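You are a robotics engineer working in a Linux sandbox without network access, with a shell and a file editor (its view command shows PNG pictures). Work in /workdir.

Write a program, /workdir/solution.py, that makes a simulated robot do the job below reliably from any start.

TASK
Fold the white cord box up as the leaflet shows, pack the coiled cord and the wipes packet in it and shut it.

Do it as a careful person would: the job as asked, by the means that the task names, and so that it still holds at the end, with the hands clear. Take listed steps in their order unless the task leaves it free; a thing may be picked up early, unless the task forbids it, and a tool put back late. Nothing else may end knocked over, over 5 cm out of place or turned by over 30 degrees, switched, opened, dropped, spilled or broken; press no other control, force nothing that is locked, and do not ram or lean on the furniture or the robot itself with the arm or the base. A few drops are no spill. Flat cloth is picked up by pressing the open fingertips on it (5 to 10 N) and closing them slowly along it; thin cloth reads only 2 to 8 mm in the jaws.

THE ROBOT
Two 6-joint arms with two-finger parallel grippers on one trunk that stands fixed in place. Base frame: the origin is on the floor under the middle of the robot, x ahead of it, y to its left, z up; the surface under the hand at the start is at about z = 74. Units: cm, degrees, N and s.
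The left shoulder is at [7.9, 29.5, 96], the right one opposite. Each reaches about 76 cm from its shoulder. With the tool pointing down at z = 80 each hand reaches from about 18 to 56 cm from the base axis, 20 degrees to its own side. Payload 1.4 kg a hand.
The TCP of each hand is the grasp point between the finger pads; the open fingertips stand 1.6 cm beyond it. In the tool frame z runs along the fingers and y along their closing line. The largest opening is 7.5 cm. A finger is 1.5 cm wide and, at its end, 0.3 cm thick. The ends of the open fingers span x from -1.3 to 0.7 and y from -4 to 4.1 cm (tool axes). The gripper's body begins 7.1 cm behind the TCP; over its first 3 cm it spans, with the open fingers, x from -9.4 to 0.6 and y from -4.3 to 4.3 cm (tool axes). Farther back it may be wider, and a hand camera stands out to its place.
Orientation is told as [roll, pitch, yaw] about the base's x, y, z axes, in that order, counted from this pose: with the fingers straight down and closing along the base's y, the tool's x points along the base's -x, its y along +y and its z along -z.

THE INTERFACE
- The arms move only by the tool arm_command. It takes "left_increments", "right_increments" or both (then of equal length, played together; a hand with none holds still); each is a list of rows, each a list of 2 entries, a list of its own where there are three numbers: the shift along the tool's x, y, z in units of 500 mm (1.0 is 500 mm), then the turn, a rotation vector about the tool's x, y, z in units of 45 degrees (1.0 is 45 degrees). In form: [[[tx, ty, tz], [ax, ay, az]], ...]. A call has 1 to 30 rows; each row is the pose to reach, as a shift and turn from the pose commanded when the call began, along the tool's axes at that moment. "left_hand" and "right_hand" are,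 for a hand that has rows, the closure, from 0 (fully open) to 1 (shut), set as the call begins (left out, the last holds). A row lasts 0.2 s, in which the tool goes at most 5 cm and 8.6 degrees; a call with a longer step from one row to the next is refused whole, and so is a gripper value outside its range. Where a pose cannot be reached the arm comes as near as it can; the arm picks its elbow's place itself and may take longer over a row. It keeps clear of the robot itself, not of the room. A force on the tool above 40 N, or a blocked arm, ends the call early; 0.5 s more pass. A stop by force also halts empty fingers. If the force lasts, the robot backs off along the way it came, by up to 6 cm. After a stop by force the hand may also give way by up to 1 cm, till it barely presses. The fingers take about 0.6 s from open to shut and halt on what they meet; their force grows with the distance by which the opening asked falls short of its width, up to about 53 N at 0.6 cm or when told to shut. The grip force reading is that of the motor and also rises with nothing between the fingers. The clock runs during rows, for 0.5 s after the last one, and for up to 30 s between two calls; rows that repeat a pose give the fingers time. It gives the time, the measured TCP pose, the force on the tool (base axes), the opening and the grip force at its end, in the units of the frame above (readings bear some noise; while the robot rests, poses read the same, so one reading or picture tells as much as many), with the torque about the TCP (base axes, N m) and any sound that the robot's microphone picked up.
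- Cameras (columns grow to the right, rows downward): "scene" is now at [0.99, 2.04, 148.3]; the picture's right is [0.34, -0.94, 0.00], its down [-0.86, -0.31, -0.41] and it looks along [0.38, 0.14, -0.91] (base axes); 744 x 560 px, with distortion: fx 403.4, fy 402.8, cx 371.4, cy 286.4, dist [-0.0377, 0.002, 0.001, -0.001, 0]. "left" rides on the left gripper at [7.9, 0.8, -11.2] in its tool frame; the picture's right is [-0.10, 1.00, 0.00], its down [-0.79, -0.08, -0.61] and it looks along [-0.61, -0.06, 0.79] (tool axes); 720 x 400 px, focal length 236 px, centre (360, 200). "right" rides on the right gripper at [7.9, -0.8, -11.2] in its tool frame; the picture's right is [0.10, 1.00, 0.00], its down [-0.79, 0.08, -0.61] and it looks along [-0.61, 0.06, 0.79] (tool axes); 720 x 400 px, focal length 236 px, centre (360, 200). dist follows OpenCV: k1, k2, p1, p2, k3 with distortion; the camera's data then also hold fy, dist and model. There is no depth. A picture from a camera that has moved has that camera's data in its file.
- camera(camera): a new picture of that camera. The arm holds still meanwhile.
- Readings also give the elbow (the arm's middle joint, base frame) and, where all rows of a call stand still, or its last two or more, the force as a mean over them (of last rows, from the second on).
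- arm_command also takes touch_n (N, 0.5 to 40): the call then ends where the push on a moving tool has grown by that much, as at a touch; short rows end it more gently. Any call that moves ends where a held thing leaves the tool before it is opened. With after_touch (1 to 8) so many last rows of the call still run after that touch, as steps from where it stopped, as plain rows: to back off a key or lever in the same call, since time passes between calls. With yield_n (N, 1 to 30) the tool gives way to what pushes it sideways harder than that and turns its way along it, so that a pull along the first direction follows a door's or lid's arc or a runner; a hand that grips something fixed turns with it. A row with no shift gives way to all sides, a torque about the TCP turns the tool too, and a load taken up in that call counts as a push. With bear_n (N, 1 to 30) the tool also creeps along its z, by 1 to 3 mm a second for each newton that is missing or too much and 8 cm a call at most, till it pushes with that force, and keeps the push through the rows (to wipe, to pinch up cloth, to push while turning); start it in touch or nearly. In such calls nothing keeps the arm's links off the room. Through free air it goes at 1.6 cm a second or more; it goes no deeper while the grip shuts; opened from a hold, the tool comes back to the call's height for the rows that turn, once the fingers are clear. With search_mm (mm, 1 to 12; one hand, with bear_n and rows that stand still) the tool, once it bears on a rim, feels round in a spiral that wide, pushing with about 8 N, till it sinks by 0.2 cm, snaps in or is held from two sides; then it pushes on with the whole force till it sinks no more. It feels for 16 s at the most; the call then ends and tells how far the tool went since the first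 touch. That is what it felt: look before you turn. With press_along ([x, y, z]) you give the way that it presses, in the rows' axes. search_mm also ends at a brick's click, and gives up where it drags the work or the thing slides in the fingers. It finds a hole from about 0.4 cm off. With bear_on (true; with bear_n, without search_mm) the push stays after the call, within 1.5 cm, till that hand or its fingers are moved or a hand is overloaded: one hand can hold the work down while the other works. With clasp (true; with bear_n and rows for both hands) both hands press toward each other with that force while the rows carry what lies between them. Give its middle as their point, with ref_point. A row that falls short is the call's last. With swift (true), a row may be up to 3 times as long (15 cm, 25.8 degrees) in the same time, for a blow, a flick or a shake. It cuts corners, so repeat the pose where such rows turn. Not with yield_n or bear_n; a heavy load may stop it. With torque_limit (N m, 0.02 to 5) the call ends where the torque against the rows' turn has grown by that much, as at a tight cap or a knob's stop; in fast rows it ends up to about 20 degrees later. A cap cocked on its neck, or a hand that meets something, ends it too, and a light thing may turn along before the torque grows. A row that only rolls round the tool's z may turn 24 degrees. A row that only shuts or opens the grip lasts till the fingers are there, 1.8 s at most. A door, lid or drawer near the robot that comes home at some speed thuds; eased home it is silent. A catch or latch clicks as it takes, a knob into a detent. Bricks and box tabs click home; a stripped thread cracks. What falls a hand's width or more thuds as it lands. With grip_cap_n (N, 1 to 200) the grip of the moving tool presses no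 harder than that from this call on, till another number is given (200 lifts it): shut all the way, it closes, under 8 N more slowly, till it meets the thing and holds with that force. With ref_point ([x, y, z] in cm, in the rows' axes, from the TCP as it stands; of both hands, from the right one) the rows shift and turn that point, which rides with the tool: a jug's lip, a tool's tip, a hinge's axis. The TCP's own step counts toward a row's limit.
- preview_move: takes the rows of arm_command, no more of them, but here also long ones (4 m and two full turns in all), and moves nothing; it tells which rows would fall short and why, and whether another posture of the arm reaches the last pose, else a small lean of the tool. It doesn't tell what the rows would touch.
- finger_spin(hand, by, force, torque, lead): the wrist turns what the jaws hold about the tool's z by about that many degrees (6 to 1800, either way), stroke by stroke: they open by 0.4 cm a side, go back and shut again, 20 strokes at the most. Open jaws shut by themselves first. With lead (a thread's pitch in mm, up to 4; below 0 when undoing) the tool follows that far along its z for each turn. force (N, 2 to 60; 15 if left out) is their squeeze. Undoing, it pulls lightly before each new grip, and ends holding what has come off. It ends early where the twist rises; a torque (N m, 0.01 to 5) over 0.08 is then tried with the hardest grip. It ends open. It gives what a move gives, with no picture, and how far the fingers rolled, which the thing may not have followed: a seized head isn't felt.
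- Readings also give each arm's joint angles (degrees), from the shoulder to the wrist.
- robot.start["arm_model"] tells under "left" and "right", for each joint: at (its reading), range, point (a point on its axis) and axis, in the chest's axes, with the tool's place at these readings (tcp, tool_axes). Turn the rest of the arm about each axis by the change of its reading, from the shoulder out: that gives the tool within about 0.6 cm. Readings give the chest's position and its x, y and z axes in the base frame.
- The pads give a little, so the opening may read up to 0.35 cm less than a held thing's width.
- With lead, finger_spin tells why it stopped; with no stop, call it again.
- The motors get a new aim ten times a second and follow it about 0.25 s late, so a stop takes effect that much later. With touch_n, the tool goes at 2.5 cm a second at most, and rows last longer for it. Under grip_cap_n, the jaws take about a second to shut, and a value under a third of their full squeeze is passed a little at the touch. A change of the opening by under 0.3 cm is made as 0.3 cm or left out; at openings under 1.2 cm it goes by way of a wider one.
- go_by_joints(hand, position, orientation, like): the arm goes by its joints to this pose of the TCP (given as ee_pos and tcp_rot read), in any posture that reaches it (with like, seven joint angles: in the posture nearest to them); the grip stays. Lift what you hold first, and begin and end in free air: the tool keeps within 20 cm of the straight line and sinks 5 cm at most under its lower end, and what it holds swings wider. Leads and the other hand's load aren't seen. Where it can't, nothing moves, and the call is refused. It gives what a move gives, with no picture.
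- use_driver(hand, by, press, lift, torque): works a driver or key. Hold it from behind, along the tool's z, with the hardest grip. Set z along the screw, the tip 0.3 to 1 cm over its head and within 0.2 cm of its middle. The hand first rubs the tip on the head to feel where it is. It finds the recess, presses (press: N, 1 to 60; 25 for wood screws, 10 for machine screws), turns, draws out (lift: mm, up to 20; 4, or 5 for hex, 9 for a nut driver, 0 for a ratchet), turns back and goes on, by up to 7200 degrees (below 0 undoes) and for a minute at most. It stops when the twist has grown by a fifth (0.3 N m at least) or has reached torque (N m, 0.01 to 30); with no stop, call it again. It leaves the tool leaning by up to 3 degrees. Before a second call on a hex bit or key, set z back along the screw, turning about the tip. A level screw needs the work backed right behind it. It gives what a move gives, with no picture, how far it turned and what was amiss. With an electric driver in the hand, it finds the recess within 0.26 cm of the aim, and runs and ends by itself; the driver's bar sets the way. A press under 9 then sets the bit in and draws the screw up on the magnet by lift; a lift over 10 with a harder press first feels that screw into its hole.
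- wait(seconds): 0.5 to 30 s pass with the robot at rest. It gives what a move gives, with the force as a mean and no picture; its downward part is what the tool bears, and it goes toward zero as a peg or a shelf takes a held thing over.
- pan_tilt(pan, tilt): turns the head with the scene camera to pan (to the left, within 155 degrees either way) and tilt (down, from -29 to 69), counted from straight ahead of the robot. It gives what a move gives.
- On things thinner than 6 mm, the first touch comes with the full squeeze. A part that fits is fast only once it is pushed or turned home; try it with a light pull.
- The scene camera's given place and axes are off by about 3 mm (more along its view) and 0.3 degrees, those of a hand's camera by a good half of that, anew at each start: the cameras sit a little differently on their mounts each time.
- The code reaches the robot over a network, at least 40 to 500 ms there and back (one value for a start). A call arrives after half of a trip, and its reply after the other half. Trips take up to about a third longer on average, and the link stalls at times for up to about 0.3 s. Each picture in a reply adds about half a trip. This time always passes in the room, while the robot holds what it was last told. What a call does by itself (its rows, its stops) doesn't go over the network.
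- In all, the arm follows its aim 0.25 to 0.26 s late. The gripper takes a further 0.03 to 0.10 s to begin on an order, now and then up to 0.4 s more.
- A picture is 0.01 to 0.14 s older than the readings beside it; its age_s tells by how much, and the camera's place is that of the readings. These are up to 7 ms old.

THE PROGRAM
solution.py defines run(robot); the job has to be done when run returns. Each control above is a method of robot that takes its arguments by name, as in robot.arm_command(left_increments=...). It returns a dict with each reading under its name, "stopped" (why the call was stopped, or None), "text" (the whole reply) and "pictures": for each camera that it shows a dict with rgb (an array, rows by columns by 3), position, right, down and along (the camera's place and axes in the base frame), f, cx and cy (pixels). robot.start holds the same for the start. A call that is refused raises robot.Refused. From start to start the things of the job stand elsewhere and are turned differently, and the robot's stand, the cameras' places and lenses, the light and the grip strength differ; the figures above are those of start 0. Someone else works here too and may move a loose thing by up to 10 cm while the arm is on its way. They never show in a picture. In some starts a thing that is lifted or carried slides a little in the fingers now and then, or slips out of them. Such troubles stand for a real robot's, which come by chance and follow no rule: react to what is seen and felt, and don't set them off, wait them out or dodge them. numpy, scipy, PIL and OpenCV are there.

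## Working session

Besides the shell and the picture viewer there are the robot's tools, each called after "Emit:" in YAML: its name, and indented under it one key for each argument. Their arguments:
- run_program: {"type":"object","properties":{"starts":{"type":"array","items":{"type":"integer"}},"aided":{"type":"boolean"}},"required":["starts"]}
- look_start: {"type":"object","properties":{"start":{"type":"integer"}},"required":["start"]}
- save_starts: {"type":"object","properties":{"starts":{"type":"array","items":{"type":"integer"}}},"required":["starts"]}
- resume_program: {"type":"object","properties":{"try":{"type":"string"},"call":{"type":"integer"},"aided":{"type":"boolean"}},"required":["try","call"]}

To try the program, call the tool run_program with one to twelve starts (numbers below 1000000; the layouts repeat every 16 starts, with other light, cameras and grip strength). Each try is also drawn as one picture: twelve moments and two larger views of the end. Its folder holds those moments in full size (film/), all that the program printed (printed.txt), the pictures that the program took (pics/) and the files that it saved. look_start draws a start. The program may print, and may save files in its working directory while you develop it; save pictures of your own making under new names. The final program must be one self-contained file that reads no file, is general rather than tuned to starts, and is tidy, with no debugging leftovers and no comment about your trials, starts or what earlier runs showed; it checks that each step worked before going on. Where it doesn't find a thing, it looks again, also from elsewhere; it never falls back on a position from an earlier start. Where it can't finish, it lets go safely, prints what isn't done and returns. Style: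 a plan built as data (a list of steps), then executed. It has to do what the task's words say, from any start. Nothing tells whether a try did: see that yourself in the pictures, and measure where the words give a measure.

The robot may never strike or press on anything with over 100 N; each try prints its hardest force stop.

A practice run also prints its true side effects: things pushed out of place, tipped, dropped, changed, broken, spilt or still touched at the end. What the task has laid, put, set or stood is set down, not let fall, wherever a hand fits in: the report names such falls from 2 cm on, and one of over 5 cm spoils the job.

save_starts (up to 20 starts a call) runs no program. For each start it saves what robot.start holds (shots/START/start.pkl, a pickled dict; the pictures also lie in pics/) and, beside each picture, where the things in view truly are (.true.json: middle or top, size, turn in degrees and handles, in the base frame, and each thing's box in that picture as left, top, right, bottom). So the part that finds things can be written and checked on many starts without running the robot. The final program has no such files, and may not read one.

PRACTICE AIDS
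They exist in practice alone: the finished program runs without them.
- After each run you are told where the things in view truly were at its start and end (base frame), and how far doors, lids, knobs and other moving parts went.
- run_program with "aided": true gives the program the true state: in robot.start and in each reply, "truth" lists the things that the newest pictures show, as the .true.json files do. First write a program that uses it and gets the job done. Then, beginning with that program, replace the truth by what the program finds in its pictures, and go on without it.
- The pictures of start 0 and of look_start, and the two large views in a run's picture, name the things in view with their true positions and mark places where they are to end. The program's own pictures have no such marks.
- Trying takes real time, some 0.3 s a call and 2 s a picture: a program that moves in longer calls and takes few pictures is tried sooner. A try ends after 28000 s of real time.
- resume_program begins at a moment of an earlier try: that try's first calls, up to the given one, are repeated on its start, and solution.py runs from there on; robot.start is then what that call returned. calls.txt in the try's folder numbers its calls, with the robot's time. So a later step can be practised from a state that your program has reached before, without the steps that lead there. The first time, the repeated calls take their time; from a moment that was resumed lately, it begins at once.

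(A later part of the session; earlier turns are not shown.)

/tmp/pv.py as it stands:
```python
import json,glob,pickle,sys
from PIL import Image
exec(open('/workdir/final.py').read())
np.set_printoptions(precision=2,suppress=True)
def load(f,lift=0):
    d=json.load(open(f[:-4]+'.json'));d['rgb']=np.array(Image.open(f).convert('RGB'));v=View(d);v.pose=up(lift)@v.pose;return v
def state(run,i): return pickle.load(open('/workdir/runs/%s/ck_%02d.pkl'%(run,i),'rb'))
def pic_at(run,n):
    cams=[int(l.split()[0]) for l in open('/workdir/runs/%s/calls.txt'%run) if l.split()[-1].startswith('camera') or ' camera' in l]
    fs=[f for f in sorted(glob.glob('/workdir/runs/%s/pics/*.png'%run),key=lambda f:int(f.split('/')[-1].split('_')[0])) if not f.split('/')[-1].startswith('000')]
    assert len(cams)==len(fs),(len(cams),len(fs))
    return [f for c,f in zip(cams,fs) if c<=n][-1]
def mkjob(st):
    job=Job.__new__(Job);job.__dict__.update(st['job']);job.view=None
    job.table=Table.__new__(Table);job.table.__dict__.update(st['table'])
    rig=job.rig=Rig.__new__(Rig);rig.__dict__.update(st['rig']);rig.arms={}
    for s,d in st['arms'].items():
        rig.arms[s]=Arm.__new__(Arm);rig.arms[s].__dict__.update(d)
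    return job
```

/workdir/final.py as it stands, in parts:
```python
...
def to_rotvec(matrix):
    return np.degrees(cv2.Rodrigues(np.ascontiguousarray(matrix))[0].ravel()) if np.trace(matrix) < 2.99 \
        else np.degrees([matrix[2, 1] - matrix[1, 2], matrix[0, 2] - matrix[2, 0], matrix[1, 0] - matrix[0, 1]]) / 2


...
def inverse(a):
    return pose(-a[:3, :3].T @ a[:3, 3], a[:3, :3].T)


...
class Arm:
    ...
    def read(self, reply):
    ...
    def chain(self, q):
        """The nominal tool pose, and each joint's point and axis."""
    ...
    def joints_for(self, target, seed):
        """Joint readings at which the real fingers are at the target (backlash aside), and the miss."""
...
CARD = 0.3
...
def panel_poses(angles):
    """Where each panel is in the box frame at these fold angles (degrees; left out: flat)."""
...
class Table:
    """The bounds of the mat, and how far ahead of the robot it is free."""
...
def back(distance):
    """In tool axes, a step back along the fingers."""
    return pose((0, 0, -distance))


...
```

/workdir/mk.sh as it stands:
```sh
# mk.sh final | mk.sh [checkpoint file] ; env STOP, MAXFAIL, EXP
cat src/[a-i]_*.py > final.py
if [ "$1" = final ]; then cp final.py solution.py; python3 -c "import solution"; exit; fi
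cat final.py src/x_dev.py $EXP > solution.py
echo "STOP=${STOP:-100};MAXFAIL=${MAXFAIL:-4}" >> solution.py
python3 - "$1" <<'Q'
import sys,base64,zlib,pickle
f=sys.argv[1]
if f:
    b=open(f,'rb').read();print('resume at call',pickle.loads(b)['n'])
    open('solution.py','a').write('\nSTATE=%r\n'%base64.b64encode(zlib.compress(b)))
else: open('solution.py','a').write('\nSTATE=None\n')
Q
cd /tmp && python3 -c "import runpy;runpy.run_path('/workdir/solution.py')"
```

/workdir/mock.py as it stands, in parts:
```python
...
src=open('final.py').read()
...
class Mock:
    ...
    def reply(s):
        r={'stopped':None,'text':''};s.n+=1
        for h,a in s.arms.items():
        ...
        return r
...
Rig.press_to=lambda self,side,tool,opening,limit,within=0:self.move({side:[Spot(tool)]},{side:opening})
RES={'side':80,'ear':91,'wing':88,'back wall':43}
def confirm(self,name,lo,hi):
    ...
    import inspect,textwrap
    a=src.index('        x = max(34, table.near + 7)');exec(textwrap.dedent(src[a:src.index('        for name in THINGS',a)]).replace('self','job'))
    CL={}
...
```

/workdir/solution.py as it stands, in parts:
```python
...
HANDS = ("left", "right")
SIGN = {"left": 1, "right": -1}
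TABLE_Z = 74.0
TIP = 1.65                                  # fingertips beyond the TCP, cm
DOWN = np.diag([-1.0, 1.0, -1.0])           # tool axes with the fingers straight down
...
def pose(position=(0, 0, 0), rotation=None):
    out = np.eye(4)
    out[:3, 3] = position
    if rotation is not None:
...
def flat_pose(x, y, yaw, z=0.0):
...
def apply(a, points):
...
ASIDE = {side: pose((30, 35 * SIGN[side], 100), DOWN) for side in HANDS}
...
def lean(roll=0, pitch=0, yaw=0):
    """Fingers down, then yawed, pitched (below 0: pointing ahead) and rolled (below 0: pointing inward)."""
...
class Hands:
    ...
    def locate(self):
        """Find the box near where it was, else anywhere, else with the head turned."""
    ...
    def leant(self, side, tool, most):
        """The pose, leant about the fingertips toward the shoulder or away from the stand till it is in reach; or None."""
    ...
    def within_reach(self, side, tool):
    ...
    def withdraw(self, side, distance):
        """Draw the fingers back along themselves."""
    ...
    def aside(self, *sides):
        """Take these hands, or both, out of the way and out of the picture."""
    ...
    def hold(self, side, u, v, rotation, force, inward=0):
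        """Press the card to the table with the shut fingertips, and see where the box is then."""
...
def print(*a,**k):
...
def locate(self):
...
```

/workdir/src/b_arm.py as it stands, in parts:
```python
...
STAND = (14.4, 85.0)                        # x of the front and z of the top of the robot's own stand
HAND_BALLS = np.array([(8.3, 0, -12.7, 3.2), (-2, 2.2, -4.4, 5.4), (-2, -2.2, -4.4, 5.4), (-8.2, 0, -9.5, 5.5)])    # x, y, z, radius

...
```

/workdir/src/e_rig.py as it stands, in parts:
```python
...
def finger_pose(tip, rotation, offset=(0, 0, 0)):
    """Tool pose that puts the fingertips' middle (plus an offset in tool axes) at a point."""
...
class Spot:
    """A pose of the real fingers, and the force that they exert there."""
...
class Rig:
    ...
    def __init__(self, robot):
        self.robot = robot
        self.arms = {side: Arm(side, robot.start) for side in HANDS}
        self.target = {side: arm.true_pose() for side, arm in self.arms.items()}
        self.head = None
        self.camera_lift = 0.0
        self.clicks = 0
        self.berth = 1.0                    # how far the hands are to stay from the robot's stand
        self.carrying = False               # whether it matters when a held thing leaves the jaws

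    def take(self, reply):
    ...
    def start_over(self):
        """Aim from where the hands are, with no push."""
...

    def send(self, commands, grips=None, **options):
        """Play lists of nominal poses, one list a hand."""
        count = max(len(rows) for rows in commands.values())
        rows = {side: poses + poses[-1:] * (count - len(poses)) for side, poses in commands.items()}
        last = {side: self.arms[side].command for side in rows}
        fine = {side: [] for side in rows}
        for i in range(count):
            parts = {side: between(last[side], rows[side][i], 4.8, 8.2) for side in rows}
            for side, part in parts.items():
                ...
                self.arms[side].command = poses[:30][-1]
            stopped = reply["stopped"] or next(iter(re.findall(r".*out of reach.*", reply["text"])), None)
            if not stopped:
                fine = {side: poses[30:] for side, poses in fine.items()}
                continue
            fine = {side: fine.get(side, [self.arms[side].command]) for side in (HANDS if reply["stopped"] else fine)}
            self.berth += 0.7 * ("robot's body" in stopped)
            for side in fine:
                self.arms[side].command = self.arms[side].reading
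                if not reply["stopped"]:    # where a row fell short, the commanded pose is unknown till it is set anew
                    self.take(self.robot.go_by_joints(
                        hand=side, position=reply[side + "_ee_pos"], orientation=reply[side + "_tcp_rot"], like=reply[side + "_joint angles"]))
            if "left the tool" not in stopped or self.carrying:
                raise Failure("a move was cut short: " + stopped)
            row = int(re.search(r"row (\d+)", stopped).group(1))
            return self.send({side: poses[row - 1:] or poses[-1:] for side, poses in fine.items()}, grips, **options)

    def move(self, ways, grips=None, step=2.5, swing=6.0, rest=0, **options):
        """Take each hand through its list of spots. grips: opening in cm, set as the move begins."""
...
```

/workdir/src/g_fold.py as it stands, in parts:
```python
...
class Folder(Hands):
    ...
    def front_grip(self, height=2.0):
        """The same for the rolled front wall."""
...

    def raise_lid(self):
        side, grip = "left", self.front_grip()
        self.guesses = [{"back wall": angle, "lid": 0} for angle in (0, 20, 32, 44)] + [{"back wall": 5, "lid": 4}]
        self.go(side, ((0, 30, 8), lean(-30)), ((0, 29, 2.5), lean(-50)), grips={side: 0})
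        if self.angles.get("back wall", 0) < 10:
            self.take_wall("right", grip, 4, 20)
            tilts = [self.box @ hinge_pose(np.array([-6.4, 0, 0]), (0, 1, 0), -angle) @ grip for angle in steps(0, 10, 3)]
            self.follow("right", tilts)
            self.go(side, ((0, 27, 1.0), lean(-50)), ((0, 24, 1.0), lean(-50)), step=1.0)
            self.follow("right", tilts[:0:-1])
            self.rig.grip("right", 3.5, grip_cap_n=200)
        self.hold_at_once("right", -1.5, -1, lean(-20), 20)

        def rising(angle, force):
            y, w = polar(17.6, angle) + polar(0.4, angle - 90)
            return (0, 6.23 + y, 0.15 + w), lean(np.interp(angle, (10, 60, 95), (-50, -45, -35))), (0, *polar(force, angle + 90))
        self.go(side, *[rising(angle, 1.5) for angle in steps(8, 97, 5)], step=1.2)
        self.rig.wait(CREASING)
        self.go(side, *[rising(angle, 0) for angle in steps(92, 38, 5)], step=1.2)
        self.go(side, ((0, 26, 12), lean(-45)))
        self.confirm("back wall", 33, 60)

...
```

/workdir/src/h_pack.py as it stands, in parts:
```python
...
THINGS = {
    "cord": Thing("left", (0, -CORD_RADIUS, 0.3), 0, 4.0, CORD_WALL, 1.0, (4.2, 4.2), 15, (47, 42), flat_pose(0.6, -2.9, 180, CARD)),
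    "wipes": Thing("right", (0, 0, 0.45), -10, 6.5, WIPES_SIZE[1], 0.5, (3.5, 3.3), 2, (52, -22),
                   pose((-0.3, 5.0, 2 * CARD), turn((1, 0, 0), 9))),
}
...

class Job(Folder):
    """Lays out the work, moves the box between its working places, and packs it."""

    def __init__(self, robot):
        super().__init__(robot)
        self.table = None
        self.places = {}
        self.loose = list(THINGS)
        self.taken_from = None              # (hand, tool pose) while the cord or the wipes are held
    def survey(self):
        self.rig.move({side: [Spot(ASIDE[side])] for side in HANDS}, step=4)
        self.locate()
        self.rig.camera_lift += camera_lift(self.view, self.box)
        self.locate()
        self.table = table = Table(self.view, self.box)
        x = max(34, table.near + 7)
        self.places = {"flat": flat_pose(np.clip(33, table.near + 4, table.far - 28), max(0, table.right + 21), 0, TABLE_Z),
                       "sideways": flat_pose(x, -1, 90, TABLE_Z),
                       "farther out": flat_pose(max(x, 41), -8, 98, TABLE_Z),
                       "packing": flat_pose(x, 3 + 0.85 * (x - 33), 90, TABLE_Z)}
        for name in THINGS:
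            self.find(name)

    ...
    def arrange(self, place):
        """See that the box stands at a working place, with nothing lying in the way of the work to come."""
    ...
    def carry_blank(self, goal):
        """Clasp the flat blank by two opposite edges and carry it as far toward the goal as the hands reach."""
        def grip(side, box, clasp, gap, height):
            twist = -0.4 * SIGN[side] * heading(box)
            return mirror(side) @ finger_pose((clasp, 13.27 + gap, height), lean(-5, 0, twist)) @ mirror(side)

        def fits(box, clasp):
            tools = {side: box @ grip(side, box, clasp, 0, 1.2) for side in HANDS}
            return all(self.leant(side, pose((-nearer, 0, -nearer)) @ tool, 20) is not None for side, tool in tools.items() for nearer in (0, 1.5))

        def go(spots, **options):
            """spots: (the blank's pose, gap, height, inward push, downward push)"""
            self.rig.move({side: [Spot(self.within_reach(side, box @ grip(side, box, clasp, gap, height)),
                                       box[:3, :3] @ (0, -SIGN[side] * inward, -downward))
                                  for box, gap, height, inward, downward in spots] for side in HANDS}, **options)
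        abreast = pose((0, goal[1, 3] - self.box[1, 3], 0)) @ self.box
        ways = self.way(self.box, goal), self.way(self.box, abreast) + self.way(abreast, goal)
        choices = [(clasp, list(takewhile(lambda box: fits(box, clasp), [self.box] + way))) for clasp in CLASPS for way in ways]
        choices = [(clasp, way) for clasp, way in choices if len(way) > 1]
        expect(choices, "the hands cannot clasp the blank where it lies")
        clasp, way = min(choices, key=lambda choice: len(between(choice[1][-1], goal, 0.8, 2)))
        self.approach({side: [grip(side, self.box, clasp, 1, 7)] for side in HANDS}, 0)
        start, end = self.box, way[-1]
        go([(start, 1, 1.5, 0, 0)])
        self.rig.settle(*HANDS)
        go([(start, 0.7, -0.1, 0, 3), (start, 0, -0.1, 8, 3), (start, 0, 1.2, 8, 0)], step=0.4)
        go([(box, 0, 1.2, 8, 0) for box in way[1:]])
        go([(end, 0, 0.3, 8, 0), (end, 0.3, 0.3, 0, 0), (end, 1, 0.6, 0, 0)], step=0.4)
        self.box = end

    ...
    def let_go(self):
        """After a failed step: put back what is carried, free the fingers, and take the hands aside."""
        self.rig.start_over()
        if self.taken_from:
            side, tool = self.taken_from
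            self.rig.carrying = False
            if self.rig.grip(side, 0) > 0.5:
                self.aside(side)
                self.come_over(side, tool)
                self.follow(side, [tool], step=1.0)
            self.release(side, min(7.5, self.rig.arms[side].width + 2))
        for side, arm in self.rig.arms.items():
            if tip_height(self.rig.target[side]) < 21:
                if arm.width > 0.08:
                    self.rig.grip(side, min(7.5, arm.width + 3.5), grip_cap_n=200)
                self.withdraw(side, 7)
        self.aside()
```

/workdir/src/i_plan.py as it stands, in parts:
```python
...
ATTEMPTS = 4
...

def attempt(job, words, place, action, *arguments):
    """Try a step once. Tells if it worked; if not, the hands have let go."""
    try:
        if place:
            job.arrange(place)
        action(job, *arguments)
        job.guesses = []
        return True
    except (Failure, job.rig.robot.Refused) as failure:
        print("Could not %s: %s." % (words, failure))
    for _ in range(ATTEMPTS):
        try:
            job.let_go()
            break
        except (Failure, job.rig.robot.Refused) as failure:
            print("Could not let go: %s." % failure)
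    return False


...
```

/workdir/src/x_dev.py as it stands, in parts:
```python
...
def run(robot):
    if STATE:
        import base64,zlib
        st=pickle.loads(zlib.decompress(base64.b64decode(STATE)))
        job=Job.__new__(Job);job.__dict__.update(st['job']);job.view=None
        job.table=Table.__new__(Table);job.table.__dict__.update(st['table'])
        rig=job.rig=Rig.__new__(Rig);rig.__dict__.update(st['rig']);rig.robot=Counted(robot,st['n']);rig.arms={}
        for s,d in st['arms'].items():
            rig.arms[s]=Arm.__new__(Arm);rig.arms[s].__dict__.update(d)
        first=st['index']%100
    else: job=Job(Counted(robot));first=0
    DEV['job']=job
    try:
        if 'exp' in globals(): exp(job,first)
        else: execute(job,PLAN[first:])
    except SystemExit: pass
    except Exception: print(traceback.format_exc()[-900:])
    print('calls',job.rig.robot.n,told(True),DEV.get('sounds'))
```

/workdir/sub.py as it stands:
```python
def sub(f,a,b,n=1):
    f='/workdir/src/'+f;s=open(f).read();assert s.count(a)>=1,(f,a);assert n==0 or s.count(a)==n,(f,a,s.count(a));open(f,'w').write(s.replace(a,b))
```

```bash
cd /workdir; cat > e_tmp.py <<'E'
from sub import sub
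sub('h_pack.py','flat_pose(x, 3 + 0.85 * (x - 33), 90, TABLE_Z)','flat_pose(x, 3.85 + 0.3 * (x - 34), 90 - 1.3 * (x - 34), TABLE_Z)')
sub('e_rig.py','''                self.arms[side].command = self.arms[side].reading
                if not reply["stopped"]:    # where a row fell short, the commanded pose is unknown till it is set anew
                    self.take(self.robot.go_by_joints(
                        hand=side, position=reply[side + "_ee_pos"], orientation=reply[side + "_tcp_rot"], like=reply[side + "_joint angles"]))
''','''                self.arms[side].command = self.arms[side].reading
''')
sub('e_rig.py','''    def send(self''','''    def go_home(self, side, position):
        """Go by the joints to a place in free air, fingers down. This sets the commanded pose anew after a move fell short."""
        self.take(self.robot.go_by_joints(hand=side, position=position.tolist(), orientation=[0, 0, 0], like=self.robot.start[side + "_joint angles"]))
        self.arms[side].command = pose(position, DOWN)
        self.start_over()

    def send(self''')
sub('i_plan.py','''def attempt(job, words, place, action, *arguments):
    """Try a step once. Tells if it worked; if not, the hands have let go."""
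    try:
        if place:
            job.arrange(place)
        action(job, *arguments)
        job.guesses = []
        return True
    except (Failure, job.rig.robot.Refused) as failure:
        print("Could not %s: %s." % (words, failure))
    for _ in range(ATTEMPTS):
        try:
            job.let_go()
            break
        except (Failure, job.rig.robot.Refused) as failure:
            print("Could not let go: %s." % failure)
    return False
''','''def goes_through(job, words, action, *arguments):
    try:
        action(job, *arguments)
        return True
    except (Failure, job.rig.robot.Refused) as failure:
        print("Could not %s: %s." % (words, failure))
        return False


def attempt(job, words, place, action, *arguments):
    """Try a step once. Tells if it worked; if not, the hands have let go and stand aside."""
    if (place is None or goes_through(job, words, Job.arrange, place)) and goes_through(job, words, action, *arguments):
        job.guesses, job.rig.berth = [], BERTH
        return True
    any(goes_through(job, "let go", Job.let_go) for _ in range(ATTEMPTS))
    for side in HANDS:
        goes_through(job, "take the %s hand aside" % side, Job.go_home, side)
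    return False
''')
sub('e_rig.py','self.berth = 1.0                    # how far the hands are to stay from the robot\'s stand','self.berth = BERTH                  # grows while a step is tried again, if a hand has come too near')
sub('b_arm.py','HAND_BALLS =','BERTH = 1.0                                 # how far the hands are to stay from it\nHAND_BALLS =')
sub('h_pack.py','''                self.withdraw(side, 7)
        self.aside()
''','''                self.withdraw(side, 7)
        self.aside()

    def go_home(self, side):
        self.rig.go_home(side, ASIDE[side][:3, 3])
''')
sub('h_pack.py','''        def fits(box, clasp):
            tools = {side: box @ grip(side, box, clasp, 0, 1.2) for side in HANDS}
            return all(self.leant(side, pose((-nearer, 0, -nearer)) @ tool, 20) is not None for side, tool in tools.items() for nearer in (0, 1.5))

        def go(spots, **options):
            """spots: (the blank's pose, gap, height, inward push, downward push)"""
            self.rig.move({side: [Spot(self.within_reach(side, box @ grip(side, box, clasp, gap, height)),
                                       box[:3, :3] @ (0, -SIGN[side] * inward, -downward))
''','''        def fits(box, clasp):
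            tools = {side: box @ grip(side, box, clasp, 0, 1.2) for side in HANDS}
            return all(self.leant(side, shift @ tool, 20) is not None for side, tool in tools.items() for shift in (np.eye(4), nearer))

        def clasping(side, box, gap, height):
            """At all heights the hand leans as it must at the lowest."""
            rotation = self.within_reach(side, nearer @ box @ grip(side, box, clasp, 0, 1.2))[:3, :3]
            return self.within_reach(side, finger_pose(apply(box @ grip(side, box, clasp, gap, height), (0, 0, TIP)), rotation))

        def go(spots, **options):
            """spots: (the blank's pose, gap, height, inward push, downward push)"""
            self.rig.move({side: [Spot(clasping(side, box, gap, height), box[:3, :3] @ (0, -SIGN[side] * inward, -downward))
''')
sub('h_pack.py','''        abreast = pose(''','''        nearer = pose((-1.5, 0, -1.5))
        abreast = pose(''')
sub('g_fold.py','''    def raise_lid(self):
        side, grip = "left", self.front_grip()
        self.guesses = [{"back wall": angle, "lid": 0} for angle in (0, 20, 32, 44)] + [{"back wall": 5, "lid": 4}]
''','''    def push_ear_in(self, wall):
        """A back ear that stands out over the back wall's crease would jam the wall."""
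        side, x, rotation = "left", -4 * SIGN[wall], lean(-12, 0, 0 if wall == "left" else 180)
        self.hold("right", -1.5, -0.8, lean(-28), 20)
        self.go(side, ((x, 9, 8), rotation), ((x, 9, 2), rotation), grips={side: 0})
        self.go(side, ((x, 3.3, 2), rotation), step=0.6, rest=5)
        self.go(side, ((x, 8, 2), rotation), step=0.6)
        self.angles[wall + " back ear"] = 88
        self.aside()
        self.locate()

    def raise_lid(self):
        side, grip = "left", self.front_grip()
        self.guesses = [{"back wall": angle, "lid": 0} for angle in (0, 20, 32, 44)] + [{"back wall": 5, "lid": 4}]
        for wall in HANDS * 2:
            if self.angles[wall + " back ear"] < 83 and self.angles.get("back wall", 0) < 10:
                self.push_ear_in(wall)
''')
E
python3 e_tmp.py; sed -i 's/job.rig.berth=1//' /tmp/pv.py; STOP=4 bash mk.sh runs/073_start18/ck_03.pkl; cp solution.py /tmp/sol18.py
```

```text
resume at call 49
```

Emit:
resume_program:
  try: "073_start18"
  call: 49
  aided: true

```text
start 18: the program ran to its end; ended at 161 s after 74 calls; force stops 0; side effects: none; picture: runs/074_start18/film.png
truly, at the start (base frame, cm): white cord box middle [28.9, -1.9, 74.1], turned -56.0 degrees; coiled cord middle [34.3, 25.5, 74.8], turned -40.0 degrees; white cord box inside top [29.0, -1.8, 74.3], turned -56.0 degrees; wipes packet middle [48.9, -13.5, 74.8], turned -96.0 degrees; orange patch cord middle [29.3, -41.0, 74.2]; blue patch cord middle [28.9, -50.4, 74.2]; white cord box left back ear middle [30.1, 11.8, 74.1], turned to 0.0 degrees (shut 90.0, open 0.0); white cord box left lid wing middle [37.7, 15.6, 74.1], turned to 0.0 degrees (shut 90.0, open 0.0); white cord box left side middle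 [22.9, 7.1, 74.1], turned to 0.0 degrees (shut 90.0, open 0.0); white cord box back wall middle [36.1, 2.9, 74.1], turned to -0.0 degrees (shut 90.0, open 0.0); blue plug middle [42.5, -48.0, 74.5], turned -90.0 degrees; orange plug middle [42.9, -43.4, 74.5], turned -90.0 degrees; white cord box lid middle [42.8, 7.4, 74.1], turned to -0.0 degrees (shut 90.0, open 0.0); orange plug middle [42.9, -38.6, 74.5], turned -90.0 degrees; blue plug middle [42.5, -52.8, 74.5], turned -90.0 degrees; teal plug middle [42.9, -57.4, 74.5], turned -90.0 degrees
truly, at the end (base frame, cm): white cord box middle [32.9, -0.9, 74.2], turned -89.0 degrees; coiled cord middle [46.4, 40.5, 74.8], turned -104.0 degrees; white cord box inside top [33.1, -0.9, 74.3], turned -89.0 degrees; wipes packet middle [52.5, -22.8, 74.8], turned -180.0 degrees; orange patch cord middle [29.3, -41.0, 74.2]; orange plug middle [42.9, -38.6, 74.5], turned -90.0 degrees; blue patch cord middle [28.9, -50.4, 74.2]; orange plug middle [42.9, -43.4, 74.5], turned -90.0 degrees; blue plug middle [42.5, -48.0, 74.5], turned -90.0 degrees; blue plug middle [42.5, -52.8, 74.5], turned -90.0 degrees; white cord box left side middle [32.8, 9.9, 74.2], turned to 1.1 degrees (shut 90.0, open 0.0); white cord box right side middle [33.1, -11.6, 74.2], turned to 1.0 degrees (shut 90.0, open 0.0); white cord box right front ear middle [24.2, -11.7, 74.2], turned to -0.0 degrees (shut 90.0, open 0.0); white cord box left front ear middle [24.0, 9.8, 74.2], turned to -0.0 degrees (shut 90.0, open 0.0); teal plug middle [42.9, -57.4, 74.5], turned -90.0 degrees; white cord box left back ear middle [41.4, 10.0, 74.2], turned to 0.0 degrees (shut 90.0, open 0.0)
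truly, parts that move: white cord box left back ear turns from 90 (shut) to 0 (open) degrees: 0 at the start, 0 to 0 on the way, 0 at the end; white cord box left lid wing turns from 90 (shut) to 0 (open) degrees: 0 at the start, 0 to 0 on the way, 0 at the end; white cord box left side turns from 90 (shut) to 0 (open) degrees: 0 at the start, 0 to 1.1 on the way, 1.1 at the end; white cord box back wall turns from 90 (shut) to 0 (open) degrees: -0 at the start, -0.3 to -0 on the way, -0.2 at the end; white cord box lid turns from 90 (shut) to 0 (open) degrees: -0 at the start, -0 to 0.2 on the way, 0.2 at the end; white cord box right front ear turns from 90 (shut) to 0 (open) degrees: -0 at the start, -0 to -0 on the way, -0 at the end; white cord box right side turns from 90 (shut) to 0 (open) degrees: -0 at the start, -0 to 1.1 on the way, 1 at the end; white cord box right back ear turns from 90 (shut) to 0 (open) degrees: 0 at the start, 0 to 0 on the way, 0 at the end
calls 123  | 32.9 -0.9 74.2 y0.3 t0 C(46.4 40.5 74.8 y-104 t0) W(52.5 -22.8 74.8 y-180 t0) None
```

```bash
cd /workdir; cat > e_tmp.py <<'E'
from sub import sub
s=open('src/h_pack.py').read()
a=s.index('        self.table = table = Table(self.view, self.box)');b=s.index('        for name in THINGS:\n            self.find')
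s=s[:a]+'        self.table = Table(self.view, self.box)\n        self.places = working_places(self.table)\n'+s[b:]
s=s.replace('''class Job(Folder):''','''def working_places(table):
    """Where the box stands for each stage, so that it is on the mat and both hands reach it."""
    x = max(34, table.near + 7)
    return {"flat": flat_pose(np.clip(33, table.near + 4, table.far - 28), max(0, table.right + 21), 0, TABLE_Z),
            "sideways": flat_pose(x, -1, 90, TABLE_Z),
            "farther out": flat_pose(max(x, 41), -8, 98, TABLE_Z),
            "packing": flat_pose(x, 3.85 + 0.3 * (x - 34), 90 - 1.3 * (x - 34), TABLE_Z)}


class Job(Folder):''')
open('src/h_pack.py','w').write(s)
sub('x_dev.py',"        first=st['index']%100\n","        first=st['index']%100;job.places=working_places(job.table)\n")
s=open('mock.py').read()
a=s.index("    a=src.index('        x = max(34");b=s.index('    CL={}\n')
open('mock.py','w').write(s[:a]+'    job.places=working_places(table)\n'+s[b:])
E
python3 e_tmp.py; STOP=16 bash mk.sh runs/073_start20/ck_12.pkl
```

```text
resume at call 405
```

Emit:
resume_program:
  try: "073_start20"
  call: 405
  aided: true

```text
start 20: the program ran to its end; ended at 805 s after 59 calls; force stops 1, the hardest at 40 N; side effects: none; picture: runs/075_start20/film.png
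truly, at the start (base frame, cm): white cord box middle [37.6, 4.7, 74.1], turned -91.0 degrees; coiled cord middle [48.0, 26.0, 74.8], turned 103.0 degrees; white cord box inside top [37.8, 4.7, 74.3], turned -91.0 degrees; wipes packet middle [33.4, -21.0, 74.8], turned 142.0 degrees; white cord box left front ear middle [28.9, 15.5, 74.1], turned to -0.0 degrees (shut 90.0, open 0.0); white cord box left side middle [37.7, 15.5, 74.1], turned to -0.0 degrees (shut 90.0, open 0.0); white cord box front wall middle [29.0, 4.8, 74.1], turned to -0.0 degrees (shut 90.0, open 0.0); white cord box wall top middle [26.3, 4.8, 74.1], turned to -0.0 degrees (shut 90.0, open 0.0); white cord box inner wall middle [23.6, 4.8, 74.1], turned to 0.0 degrees (shut 90.0, open 0.0); white cord box right front ear middle [28.6, -6.0, 74.1], turned to -0.0 degrees (shut 90.0, open 0.0); white cord box left back ear middle [46.3, 15.4, 74.1], turned to 0.0 degrees (shut 90.0, open 0.0); white cord box back wall middle [46.2, 4.6, 74.1], turned to -0.0 degrees (shut 90.0, open 0.0); white cord box right side middle [37.5, -6.1, 74.1], turned to -0.0 degrees (shut 90.0, open 0.0); white cord box left lid wing middle [54.7, 14.2, 74.1], turned to 0.0 degrees (shut 90.0, open 0.0); white cord box right back ear middle [46.0, -6.1, 74.1], turned to 0.0 degrees (shut 90.0, open 0.0); white cord box lid middle [54.3, 4.5, 74.1], turned to -0.0 degrees (shut 90.0, open 0.0)
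truly, at the end (base frame, cm): white cord box middle [40.4, -8.8, 74.1], turned 8.0 degrees; coiled cord middle [46.9, 39.8, 74.8], turned 74.0 degrees; white cord box inside top [40.4, -8.6, 74.3], turned 8.0 degrees; wipes packet middle [52.4, -22.7, 74.8], turned 180.0 degrees; orange patch cord middle [34.3, -41.0, 74.2]; blue patch cord middle [33.9, -50.4, 74.2]; white cord box left front ear middle [35.7, -15.4, 76.6], turned to 89.6 degrees (shut 90.0, open 0.0); white cord box wall top middle [41.2, -14.7, 78.9], turned to 81.0 degrees (shut 90.0, open 0.0); orange plug middle [47.9, -38.6, 74.5], turned -90.0 degrees; orange plug middle [47.9, -43.4, 74.5], turned -90.0 degrees; white cord box front wall middle [41.3, -15.0, 76.5], turned to 89.5 degrees (shut 90.0, open 0.0); white cord box inner wall middle [41.2, -14.3, 76.6], turned to 98.0 degrees (shut 90.0, open 0.0); white cord box lid flap middle [37.0, 15.4, 74.2], turned to 0.6 degrees (shut 90.0, open 0.0); blue plug middle [47.5, -48.0, 74.5], turned -90.0 degrees; white cord box left side middle [32.0, -10.0, 76.5], turned to 88.8 degrees (shut 90.0, open 0.0); white cord box right front ear middle [46.7, -13.9, 76.6], turned to 89.6 degrees (shut 90.0, open 0.0)
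truly, parts that move: white cord box left front ear turns from 90 (shut) to 0 (open) degrees: -0 at the start, -9 to 162.9 on the way, 89.6 at the end; white cord box left side turns from 90 (shut) to 0 (open) degrees: -0 at the start, -0.2 to 138.9 on the way, 88.8 at the end; white cord box front wall turns from 90 (shut) to 0 (open) degrees: -0 at the start, -0 to 92.3 on the way, 89.5 at the end; white cord box wall top turns from 90 (shut) to 0 (open) degrees: -0 at the start, -0 to 105.4 on the way, 81 at the end; white cord box inner wall turns from 90 (shut) to 0 (open) degrees: 0 at the start, 0 to 109.4 on the way, 98 at the end; white cord box right front ear turns from 90 (shut) to 0 (open) degrees: -0 at the start, -8.3 to 156.5 on the way, 89.6 at the end; white cord box left back ear turns from 90 (shut) to 0 (open) degrees: 0 at the start, -9 to 163 on the way, 90.7 at the end; white cord box back wall turns from 90 (shut) to 0 (open) degrees: -0 at the start, -9 to 10.9 on the way, 0 at the end
Could not raise the back wall and the lid: the left arm cannot reach [43.1  2.8 84.2].
  at call 431 Ls89 Lf90 Rf90 F90 T81 I98 | 40.4 -8.8 74.1 y97.7 t0
Could not raise the back wall and the lid: the left arm cannot reach [43.1  2.8 84.2].
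  at call 442 Ls89 Lf90 Rf90 F90 T81 I98 | 40.4 -8.8 74.1 y97.7 t0
Could not raise the back wall and the lid: the left arm cannot reach [43.1  2.8 84.2].
  at call 453 Ls89 Lf90 Rf90 F90 T81 I98 | 40.4 -8.8 74.1 y97.7 t0
Could not raise the back wall and the lid: the left arm cannot reach [43.1  2.8 84.2].
  at call 464 Ls89 Lf90 Rf90 F90 T81 I98 | 40.4 -8.8 74.1 y97.7 t0
calls 464 Ls89 Lf90 Rf90 F90 T81 I98 | 40.4 -8.8 74.1 y97.7 t0 C(46.9 39.8 74.8 y74 t0) W(52.4 -22.7 74.8 y180 t0) None
```

```bash
cd /workdir; cat > e_tmp.py <<'E'
from sub import sub
sub('g_fold.py','lean(-12, 0, 0 if wall == "left" else 180)','lean(-20, 0, 40)')
s=open('mock.py').read()
s=s.replace("RES={'side':80,'ear':91,","RES={'side':80,'ear':80,")
open('mock.py','w').write(s)
E
python3 e_tmp.py; STOP=16 bash mk.sh runs/073_start20/ck_12.pkl; python3 mock.py 0 2 6
```

```text
resume at call 405
0 430 3348 6s c->[37 42] w->[ 53 -18] carry->[33  0] 0 w->[ 54 -19] c->[37  4] w->[29  4] {3: 0.6} Y {3: 49, 19: 41}
2 418 3258 4s c->[47 42] w->[ 53 -18] carry->[33  0] -0 c->[37  4] w->[29  4] {} Y {19: 41}
6 419 3273 4s c->[47 42] w->[ 54 -22] carry->[34  0] 0 c->[40  5] w->[32  5] {} Y {19: 42}
```

Emit:
resume_program:
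  try: "073_start20"
  call: 405
  aided: true

```text
start 20: the program ran to its end; ended at 1047 s after 173 calls; force stops 0; side effects: none; picture: runs/076_start20/film.png
truly, at the start (base frame, cm): white cord box middle [37.6, 4.7, 74.1], turned -91.0 degrees; coiled cord middle [48.0, 26.0, 74.8], turned 103.0 degrees; white cord box inside top [37.8, 4.7, 74.3], turned -91.0 degrees; wipes packet middle [33.4, -21.0, 74.8], turned 142.0 degrees; white cord box left front ear middle [28.9, 15.5, 74.1], turned to -0.0 degrees (shut 90.0, open 0.0); white cord box left side middle [37.7, 15.5, 74.1], turned to -0.0 degrees (shut 90.0, open 0.0); white cord box front wall middle [29.0, 4.8, 74.1], turned to -0.0 degrees (shut 90.0, open 0.0); white cord box wall top middle [26.3, 4.8, 74.1], turned to -0.0 degrees (shut 90.0, open 0.0); white cord box inner wall middle [23.6, 4.8, 74.1], turned to 0.0 degrees (shut 90.0, open 0.0); white cord box right front ear middle [28.6, -6.0, 74.1], turned to -0.0 degrees (shut 90.0, open 0.0); white cord box left back ear middle [46.3, 15.4, 74.1], turned to 0.0 degrees (shut 90.0, open 0.0); white cord box back wall middle [46.2, 4.6, 74.1], turned to -0.0 degrees (shut 90.0, open 0.0); white cord box right side middle [37.5, -6.1, 74.1], turned to -0.0 degrees (shut 90.0, open 0.0); white cord box left lid wing middle [54.7, 14.2, 74.1], turned to 0.0 degrees (shut 90.0, open 0.0); white cord box right back ear middle [46.0, -6.1, 74.1], turned to 0.0 degrees (shut 90.0, open 0.0); white cord box lid middle [54.3, 4.5, 74.1], turned to -0.0 degrees (shut 90.0, open 0.0)
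truly, at the end (base frame, cm): white cord box middle [40.3, -9.1, 74.1], turned 9.0 degrees; coiled cord middle [46.9, 39.8, 74.8], turned 74.0 degrees; white cord box inside top [40.3, -8.9, 74.3], turned 9.0 degrees; wipes packet middle [52.4, -22.7, 74.8], turned 180.0 degrees; orange patch cord middle [34.3, -41.0, 74.2]; white cord box lid flap middle [37.2, 10.4, 86.3], turned to -4.3 degrees (shut 90.0, open 0.0); blue patch cord middle [33.9, -50.4, 74.2]; white cord box left front ear middle [35.7, -15.8, 76.6], turned to 89.6 degrees (shut 90.0, open 0.0); white cord box wall top middle [41.2, -14.9, 78.9], turned to 82.0 degrees (shut 90.0, open 0.0); orange plug middle [47.9, -38.6, 74.5], turned -90.0 degrees; orange plug middle [47.9, -43.4, 74.5], turned -90.0 degrees; white cord box front wall middle [41.2, -15.3, 76.5], turned to 89.4 degrees (shut 90.0, open 0.0); white cord box inner wall middle [41.1, -14.6, 76.6], turned to 97.0 degrees (shut 90.0, open 0.0); blue plug middle [47.5, -48.0, 74.5], turned -90.0 degrees; white cord box left side middle [31.9, -10.4, 76.5], turned to 88.8 degrees (shut 90.0, open 0.0); blue plug middle [47.5, -52.8, 74.5], turned -90.0 degrees
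truly, parts that move: white cord box left front ear turns from 90 (shut) to 0 (open) degrees: -0 at the start, -0 to 89.6 on the way, 89.6 at the end; white cord box left side turns from 90 (shut) to 0 (open) degrees: -0 at the start, -0 to 88.8 on the way, 88.8 at the end; white cord box front wall turns from 90 (shut) to 0 (open) degrees: -0 at the start, -0 to 89.7 on the way, 89.4 at the end; white cord box wall top turns from 90 (shut) to 0 (open) degrees: -0 at the start, -0 to 82 on the way, 82 at the end; white cord box inner wall turns from 90 (shut) to 0 (open) degrees: 0 at the start, 0 to 99.3 on the way, 97 at the end; white cord box right front ear turns from 90 (shut) to 0 (open) degrees: -0 at the start, -0 to -0 on the way, -0 at the end; white cord box left back ear turns from 90 (shut) to 0 (open) degrees: 0 at the start, 0 to 90.7 on the way, 90.5 at the end; white cord box back wall turns from 90 (shut) to 0 (open) degrees: -0 at the start, -0.4 to 90.5 on the way, 43.9 at the end
Could not fold the lid's left wing: a move was cut short: left hand out of reach, approached as far as the arm can: row 1 (row 1: the arm would meet the robot's body; short by 0.5 cm and 1.0 degrees).
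  at call 510 Ls89 Lf90 F89 T82 I97 P-4 | 40.4 -9.0 74.1 y98.7 t0
Could not fold the lid's left wing: a move was cut short: left hand out of reach, approached as far as the arm can: row 1 (row 1: the arm would meet the robot's body; short by 0.7 cm and 0.0 degrees).
  at call 532 Ls89 Lf90 F89 T82 I97 D-2 P-4 | 40.3 -9.0 74.1 y98.9 t0
Could not fold the lid's left wing: a move was cut short: left hand out of reach, approached as far as the arm can: row 2 (row 2: the arm would meet the robot's body; short by 0.9 cm and 0.0 degrees).
  at call 554 Ls89 Lf90 F89 T82 I97 D-2 P-4 | 40.3 -9.0 74.1 y98.9 t0
Could not fold the lid's left wing: a move was cut short: left hand out of reach, approached as far as the arm can: row 1 (row 1: the arm would meet the robot's body; short by 1.6 cm and 3.0 degrees).
  at call 578 Ls89 Lf90 F89 T82 I97 D-2 P-4 | 40.3 -9.1 74.1 y98.5 t0
calls 578 Ls89 Lf90 F89 T82 I97 D-2 P-4 | 40.3 -9.1 74.1 y98.5 t0 C(46.9 39.8 74.8 y74 t0) W(52.4 -22.7 74.8 y180 t0) None
```

```bash
cd /workdir; cat /tmp/exp4.py; f() { sed 's/ t0//g; s/ C(.*//; s/p(0 0 0) //g; s/arrange:[0-9]*>//; s/[LR]s[0-9]* //g; s/[LR]f[0-9]* //g; s/F[0-9]* T[0-9]* I[0-9]* //g' | cut -c1-190; }; awk '/==== step 12/,/==== end 12/' runs/076_start20/log.txt | f | grep "push_ear\|LOC\|raise_lid:12" | head -24;  awk '/==== step 14/,/==== end 14/' runs/076_start20/log.txt | f | grep "fold_wing:[0-9]*  \|^##" | tail -24
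```

```text
def exp(job,first):
    r=job.rig;job.rig.move({side:[Spot(ASIDE[side])] for side in HANDS},step=4)
    a=r.arms['right'];out=[];rng=np.random.default_rng(0)
    for op in (6.5,4,0):
        r.grip('right',op)
        for i in range(170):
            ang=(rng.uniform(-30,55),rng.uniform(-30,35),rng.uniform(-60,120));z=rng.choice([75,76,77,79,81,84]);y=rng.uniform(-20,0)
            R=lean(*ang);xs=36-0.8*np.arange(30)
            rows=[inverse(a.command)@pose((x,y,z),R) for x in xs]
            try: rep=r.robot.preview_move(right_increments=[[(w[:3,3]/50).tolist(),(to_rotvec(w[:3,:3])/45).tolist()] for w in rows])
            except Exception: continue
            out.append((op,ang,z,y,rep['text']))
    pickle.dump(out,open('prev.pkl','wb'))
406 LOC 33.2 -1.0 y87.8 Lb89 Rb76 || F90 T80 | 32.8 -1.6 74.2 y87.2
408 LOC 33.1 -1.0 y87.8 Lb89 Rb76 || Lb91 Rb78 | 32.8 -1.6 74.2 y87.6
419 LOC 41.3 -8.1 y98.6 Lb88 Rb76 || | 40.7 -8.7 74.2 y98.2
420 push_ear_in:1186>hold>approach:981  r(-2.2 -0.5 7.5) e(-0.7 0.3 -0.5) w0.00 | Lb91 Rb78 | 40.7 -8.7 74.2 y98.2
421 LOC 41.3 -8.1 y98.6 Lb88 Rb76 B-1 D2 || Lb91 Rb78 | 40.7 -8.7 74.2 y98.2
422 push_ear_in:1186>hold>hold_at_once:997  r(-2.1 -0.8 1.9) e(-0.6 0.0 -0.1) w0.00 | Lb91 Rb78 | 40.7 -8.7 74.2 y98.2
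423 push_ear_in:1186>hold>hold_at_once:998  r(-1.9 -0.7 -0.1) e(-0.4 0.1 -0.4) p(0 0 -20) w0.00 | Lb91 Rb78 | 40.7 -8.7 74.1 y98.2
424 LOC 41.3 -8.1 y98.6 Lb88 Rb76 B-2 D2 || Lb91 Rb78 | 40.7 -8.7 74.1 y98.2
425 raise_lid:1199>push_ear_in:1187  l(3.5 9.3 1.7) e(-0.5 0.3 -0.3) w0.00 | Lb91 Rb78 | 40.7 -8.7 74.1 y98.2
426 raise_lid:1199>push_ear_in:1188  l(3.9 3.3 2.1) e(-0.1 0.0 0.1) w0.00 | Lb91 Rb123 | 40.7 -8.7 74.1 y98.2
427 raise_lid:1199>push_ear_in:1189  l(4.0 8.2 1.5) e(-0.0 0.2 -0.5) w0.00 | Lb91 Rb90 | 40.7 -8.7 74.1 y98.2
431 raise_lid:1199>push_ear_in>aside:977  l(-4.5 44.1 24.3) e(0.3 -0.3 -0.1) w0.00 r(-15.1 25.1 24.5) e(0.0 0.2 0.2) w0.00 | | 40.7 -8.7 74.1 y98.2
432 LOC 41.3 -8.2 y98.4 Lb87 Rb88 B-3 D3 || | 40.7 -8.7 74.1 y98.2
433 raise_lid:1200  l(-0.3 29.6 1.9) e(-0.3 0.6 -0.6) w0.00 | Lb91 Rb90 | 40.7 -8.7 74.1 y98.2
434 raise_lid:1202>take_wall>approach:981  r(-0.2 5.8 7.8) e(-0.2 -0.1 -0.2) w4.00 | Lb91 Rb90 | 40.7 -8.7 74.1 y98.2
435 LOC 41.3 -8.1 y98.5 Lb88 Rb89 B-2 D2 || Lb91 Rb90 | 40.7 -8.7 74.1 y98.2
436 raise_lid:1202>take_wall:1004  r(-0.6 5.9 2.0) e(-0.6 -0.1 -0.0) w4.00 | Lb91 Rb90 | 40.7 -8.7 74.1 y98.2
437 raise_lid:1202>take_wall:1005  r(0.4 6.0 1.9) e(0.4 0.1 -0.1) w4.00 | Lb91 Rb90 | 40.7 -8.7 74.1 y98.2
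438 raise_lid:1202>take_wall:1005  r(0.2 5.8 2.0) e(0.2 -0.1 -0.0) w4.00 | Lb91 Rb90 | 40.7 -8.7 74.1 y98.2
439 raise_lid:1202>take_wall:1005  r(-0.4 6.1 2.0) e(-0.4 0.2 -0.0) w4.00 | Lb91 Rb90 | 40.7 -8.7 74.1 y98.2
440 raise_lid:1202>take_wall:1005  r(0.4 5.8 2.2) e(0.4 -0.2 0.2) w4.00 | Lb91 Rb90 | 40.7 -8.7 74.1 y98.2
441 raise_lid:1202>take_wall:1005  r(0.1 6.0 2.0) e(0.1 0.1 0.0) w4.00 | Lb91 Rb90 | 40.7 -8.7 74.1 y98.2
442 raise_lid:1202>take_wall:1006  r(0.1 6.0 1.9) e(0.1 0.0 -0.1) w0.90 | Lb91 Rb90 | 40.7 -8.7 74.2 y98.2
443 raise_lid:1202>take_wall:1006  r(0.0 6.0 1.9) e(0.0 0.0 -0.1) w0.90 | Lb91 Rb90 | 40.7 -8.7 74.2 y98.2
522 fold_wing:1237  l(-10.4 18.2 11.4) e(0.0 0.0 0.1) w6.50 | Lb91 Rb90 B44 D-2 P-4 | 40.4 -9.0 74.1 y98.6
523 fold_wing:1236  l(-10.5 16.7 9.8) e(-0.1 -0.0 -0.2) w6.50 | Lb91 Rb90 B44 D-2 P-4 | 40.3 -9.0 74.1 y98.6
524 fold_wing:1236  l(-10.5 16.5 9.4) e(-0.1 1.3 0.8) w6.50 | Lb91 Rb90 B44 D-2 P-4 | 40.3 -9.0 74.1 y98.6
## Could not fold the lid's left wing: a move was cut short: left hand out of reach, approached as far as the arm can: row 1 (row 1: the arm would meet the robot's body; short by 0.7 cm and 
539 fold_wing:1234  l(-10.7 20.7 12.6) e(-0.3 0.2 -0.6) w6.50 | Lb90 Rb90 B44 D-2 P-4 | 40.3 -9.0 74.1 y98.6
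540 fold_wing:1236  l(-10.9 18.6 10.5) e(-0.5 0.4 -0.8) w6.50 | Lb90 Rb90 B44 D-2 P-4 | 40.3 -9.0 74.1 y98.6
541 fold_wing:1237  l(-10.0 18.0 11.8) e(0.4 -0.2 0.5) w6.50 | Lb90 Rb90 B44 D-2 P-4 | 40.3 -9.0 74.1 y98.6
542 fold_wing:1237  l(-10.4 18.3 11.0) e(0.0 0.1 -0.3) w6.50 | Lb90 Rb90 B44 D-2 P-4 | 40.3 -9.0 74.1 y98.6
543 fold_wing:1237  l(-10.4 18.2 11.5) e(0.0 -0.1 0.2) w6.50 | Lb90 Rb90 B44 D-2 P-4 | 40.3 -9.0 74.1 y98.6
544 fold_wing:1236  l(-10.9 17.4 9.3) e(-0.5 0.7 -0.6) w6.47 | Lb90 Rb90 B44 D-2 P-4 | 40.3 -9.0 74.1 y98.6
545 fold_wing:1237  l(-10.4 16.6 9.7) e(-0.0 -0.1 -0.2) w6.50 | Lb90 Rb90 B44 D-2 P-4 | 40.3 -9.0 74.1 y98.6
546 fold_wing:1236  l(-10.5 16.0 8.9) e(-0.1 0.8 0.3) w6.50 | Lb90 Rb90 B44 D-2 P-4 | 40.3 -9.0 74.1 y98.6
## Could not fold the lid's left wing: a move was cut short: left hand out of reach, approached as far as the arm can: row 2 (row 2: the arm would meet the robot's body; short by 0.9 cm and 
561 fold_wing:1234  l(-10.7 20.7 12.6) e(-0.3 0.2 -0.6) w6.50 | Lb90 Rb90 B44 D-2 P-4 | 40.3 -9.0 74.1 y98.8
562 fold_wing:1236  l(-10.9 18.6 10.6) e(-0.5 0.4 -0.6) w6.50 | Lb90 Rb90 B44 D-2 P-4 | 40.3 -9.0 74.1 y98.8
563 fold_wing:1237  l(-10.2 18.1 11.6) e(0.2 -0.1 0.3) w6.50 | Lb90 Rb90 B44 D-2 P-4 | 40.3 -9.0 74.1 y98.8
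564 fold_wing:1237  l(-10.3 18.3 11.1) e(0.1 0.1 -0.2) w6.50 | Lb90 Rb90 B44 D-2 P-4 | 40.3 -9.0 74.1 y98.8
565 fold_wing:1236  l(-10.8 17.2 9.3) e(-0.4 0.5 -0.6) w6.50 | Lb90 Rb90 B44 D-2 P-4 | 40.3 -9.0 74.1 y98.8
566 fold_wing:1237  l(-10.2 16.5 10.2) e(0.2 -0.2 0.3) w6.50 | Lb90 Rb90 B44 D-2 P-4 | 40.3 -9.0 74.1 y98.8
567 fold_wing:1237  l(-10.3 17.0 9.8) e(0.1 0.2 -0.1) w6.50 | Lb90 Rb90 B44 D-2 P-4 | 40.3 -9.0 74.1 y98.8
568 fold_wing:1236  l(-10.5 15.5 8.3) e(-0.1 0.2 -0.3) w6.50 | Lb90 Rb90 B44 D-2 P-4 | 40.3 -9.0 74.1 y98.8
569 fold_wing:1237  l(-10.4 15.0 8.9) e(-0.0 -0.3 0.3) w6.50 | Lb90 Rb90 B44 D-2 P-4 | 40.3 -9.0 74.1 y98.8
570 fold_wing:1237  l(-10.4 15.0 8.9) e(0.0 -0.2 0.3) w6.50 | Lb90 Rb90 B44 D-2 P-4 | 40.3 -9.0 74.1 y98.8
## Could not fold the lid's left wing: a move was cut short: left hand out of reach, approached as far as the arm can: row 1 (row 1: the arm would meet the robot's body; short by 1.6 cm and 
```

```bash
cd /workdir; cat > /tmp/exp5.py <<'E'

def exp(job,first):
    r=job.rig;a=r.arms['left'];name='left lid wing';out=[]
    r.grip('left',6.5)
    for x,y,h in ((38,-7,98),(38,-6,90),(41,-8,98),(41,-8,90),(44,-8,98),(44,-8,90),(41,-12,90),(41,-12,98),(44,-12,94)):
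        box=flat_pose(x,y,h,TABLE_Z);line=[]
        for hand in range(21,70,8):
            axes, panel = (box @ panel_poses({"back wall": 44, name: q})[name] for q in (hand, 0))
            radial, upward = axes[:3, 1], axes[:3, 0]
            t=finger_pose(apply(panel, (18.6, 10.4, CARD / 2)), np.c_[-radial, np.cross(upward, radial), -upward])
            q=a.aim;rows=[];Q=[]
            for d in np.arange(8,-8,-1.0):
                q,m=a.joints_for(t@back(d),q);Q.append(q);rows.append(inverse(a.command)@a.chain(q)[0])
            rep=r.robot.preview_move(left_increments=[[(w[:3,3]/50).tolist(),(to_rotvec(w[:3,:3])/45).tolist()] for w in rows])
            out.append((x,y,h,hand,Q,rep['text']))
    pickle.dump(out,open('prev.pkl','wb'))
E
EXP=/tmp/exp5.py bash mk.sh runs/076_start20/ck_14.pkl
```

```text
resume at call 488
```

Emit:
resume_program:
  try: "076_start20"
  call: 488

```text
start 20: the program ran to its end; ended at 912 s after 64 calls; force stops 0; side effects: none; picture: runs/077_start20/film.png
truly, at the start (base frame, cm): white cord box middle [37.6, 4.7, 74.1], turned -91.0 degrees; coiled cord middle [48.0, 26.0, 74.8], turned 103.0 degrees; white cord box inside top [37.8, 4.7, 74.3], turned -91.0 degrees; wipes packet middle [33.4, -21.0, 74.8], turned 142.0 degrees; white cord box left front ear middle [28.9, 15.5, 74.1], turned to -0.0 degrees (shut 90.0, open 0.0); white cord box left side middle [37.7, 15.5, 74.1], turned to -0.0 degrees (shut 90.0, open 0.0); white cord box front wall middle [29.0, 4.8, 74.1], turned to -0.0 degrees (shut 90.0, open 0.0); white cord box wall top middle [26.3, 4.8, 74.1], turned to -0.0 degrees (shut 90.0, open 0.0); white cord box inner wall middle [23.6, 4.8, 74.1], turned to 0.0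 degrees (shut 90.0, open 0.0); white cord box right front ear middle [28.6, -6.0, 74.1], turned to -0.0 degrees (shut 90.0, open 0.0); white cord box left back ear middle [46.3, 15.4, 74.1], turned to 0.0 degrees (shut 90.0, open 0.0); white cord box back wall middle [46.2, 4.6, 74.1], turned to -0.0 degrees (shut 90.0, open 0.0); white cord box right side middle [37.5, -6.1, 74.1], turned to -0.0 degrees (shut 90.0, open 0.0); white cord box left lid wing middle [54.7, 14.2, 74.1], turned to 0.0 degrees (shut 90.0, open 0.0); white cord box right back ear middle [46.0, -6.1, 74.1], turned to 0.0 degrees (shut 90.0, open 0.0); white cord box lid middle [54.3, 4.5, 74.1], turned to -0.0 degrees (shut 90.0, open 0.0)
truly, at the end (base frame, cm): white cord box middle [40.4, -9.0, 74.1], turned 9.0 degrees; coiled cord middle [46.9, 39.8, 74.8], turned 74.0 degrees; white cord box inside top [40.4, -8.9, 74.3], turned 9.0 degrees; wipes packet middle [52.4, -22.7, 74.8], turned 180.0 degrees; orange patch cord middle [34.3, -41.0, 74.2]; white cord box lid flap middle [37.5, 10.4, 86.3], turned to -4.4 degrees (shut 90.0, open 0.0); blue patch cord middle [33.9, -50.4, 74.2]; orange plug middle [47.9, -38.6, 74.5], turned -90.0 degrees; white cord box left front ear middle [35.8, -15.7, 76.6], turned to 89.6 degrees (shut 90.0, open 0.0); white cord box wall top middle [41.3, -14.9, 78.9], turned to 81.9 degrees (shut 90.0, open 0.0); orange plug middle [47.9, -43.4, 74.5], turned -90.0 degrees; blue plug middle [47.5, -48.0, 74.5], turned -90.0 degrees; white cord box front wall middle [41.3, -15.3, 76.5], turned to 89.4 degrees (shut 90.0, open 0.0); white cord box inner wall middle [41.2, -14.6, 76.6], turned to 97.1 degrees (shut 90.0, open 0.0); white cord box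 left side middle [32.0, -10.3, 76.5], turned to 88.8 degrees (shut 90.0, open 0.0); blue plug middle [47.5, -52.8, 74.5], turned -90.0 degrees
truly, parts that move: white cord box left front ear turns from 90 (shut) to 0 (open) degrees: -0 at the start, -0 to 89.6 on the way, 89.6 at the end; white cord box left side turns from 90 (shut) to 0 (open) degrees: -0 at the start, -0 to 88.8 on the way, 88.8 at the end; white cord box front wall turns from 90 (shut) to 0 (open) degrees: -0 at the start, -0 to 89.7 on the way, 89.4 at the end; white cord box wall top turns from 90 (shut) to 0 (open) degrees: -0 at the start, -0 to 81.9 on the way, 81.9 at the end; white cord box inner wall turns from 90 (shut) to 0 (open) degrees: 0 at the start, 0 to 99.3 on the way, 97.1 at the end; white cord box right front ear turns from 90 (shut) to 0 (open) degrees: -0 at the start, -0 to -0 on the way, -0 at the end; white cord box left back ear turns from 90 (shut) to 0 (open) degrees: 0 at the start, 0 to 90.7 on the way, 90.6 at the end; white cord box back wall turns from 90 (shut) to 0 (open) degrees: -0 at the start, -0.4 to 90.5 on the way, 44 at the end
calls 552  None
```

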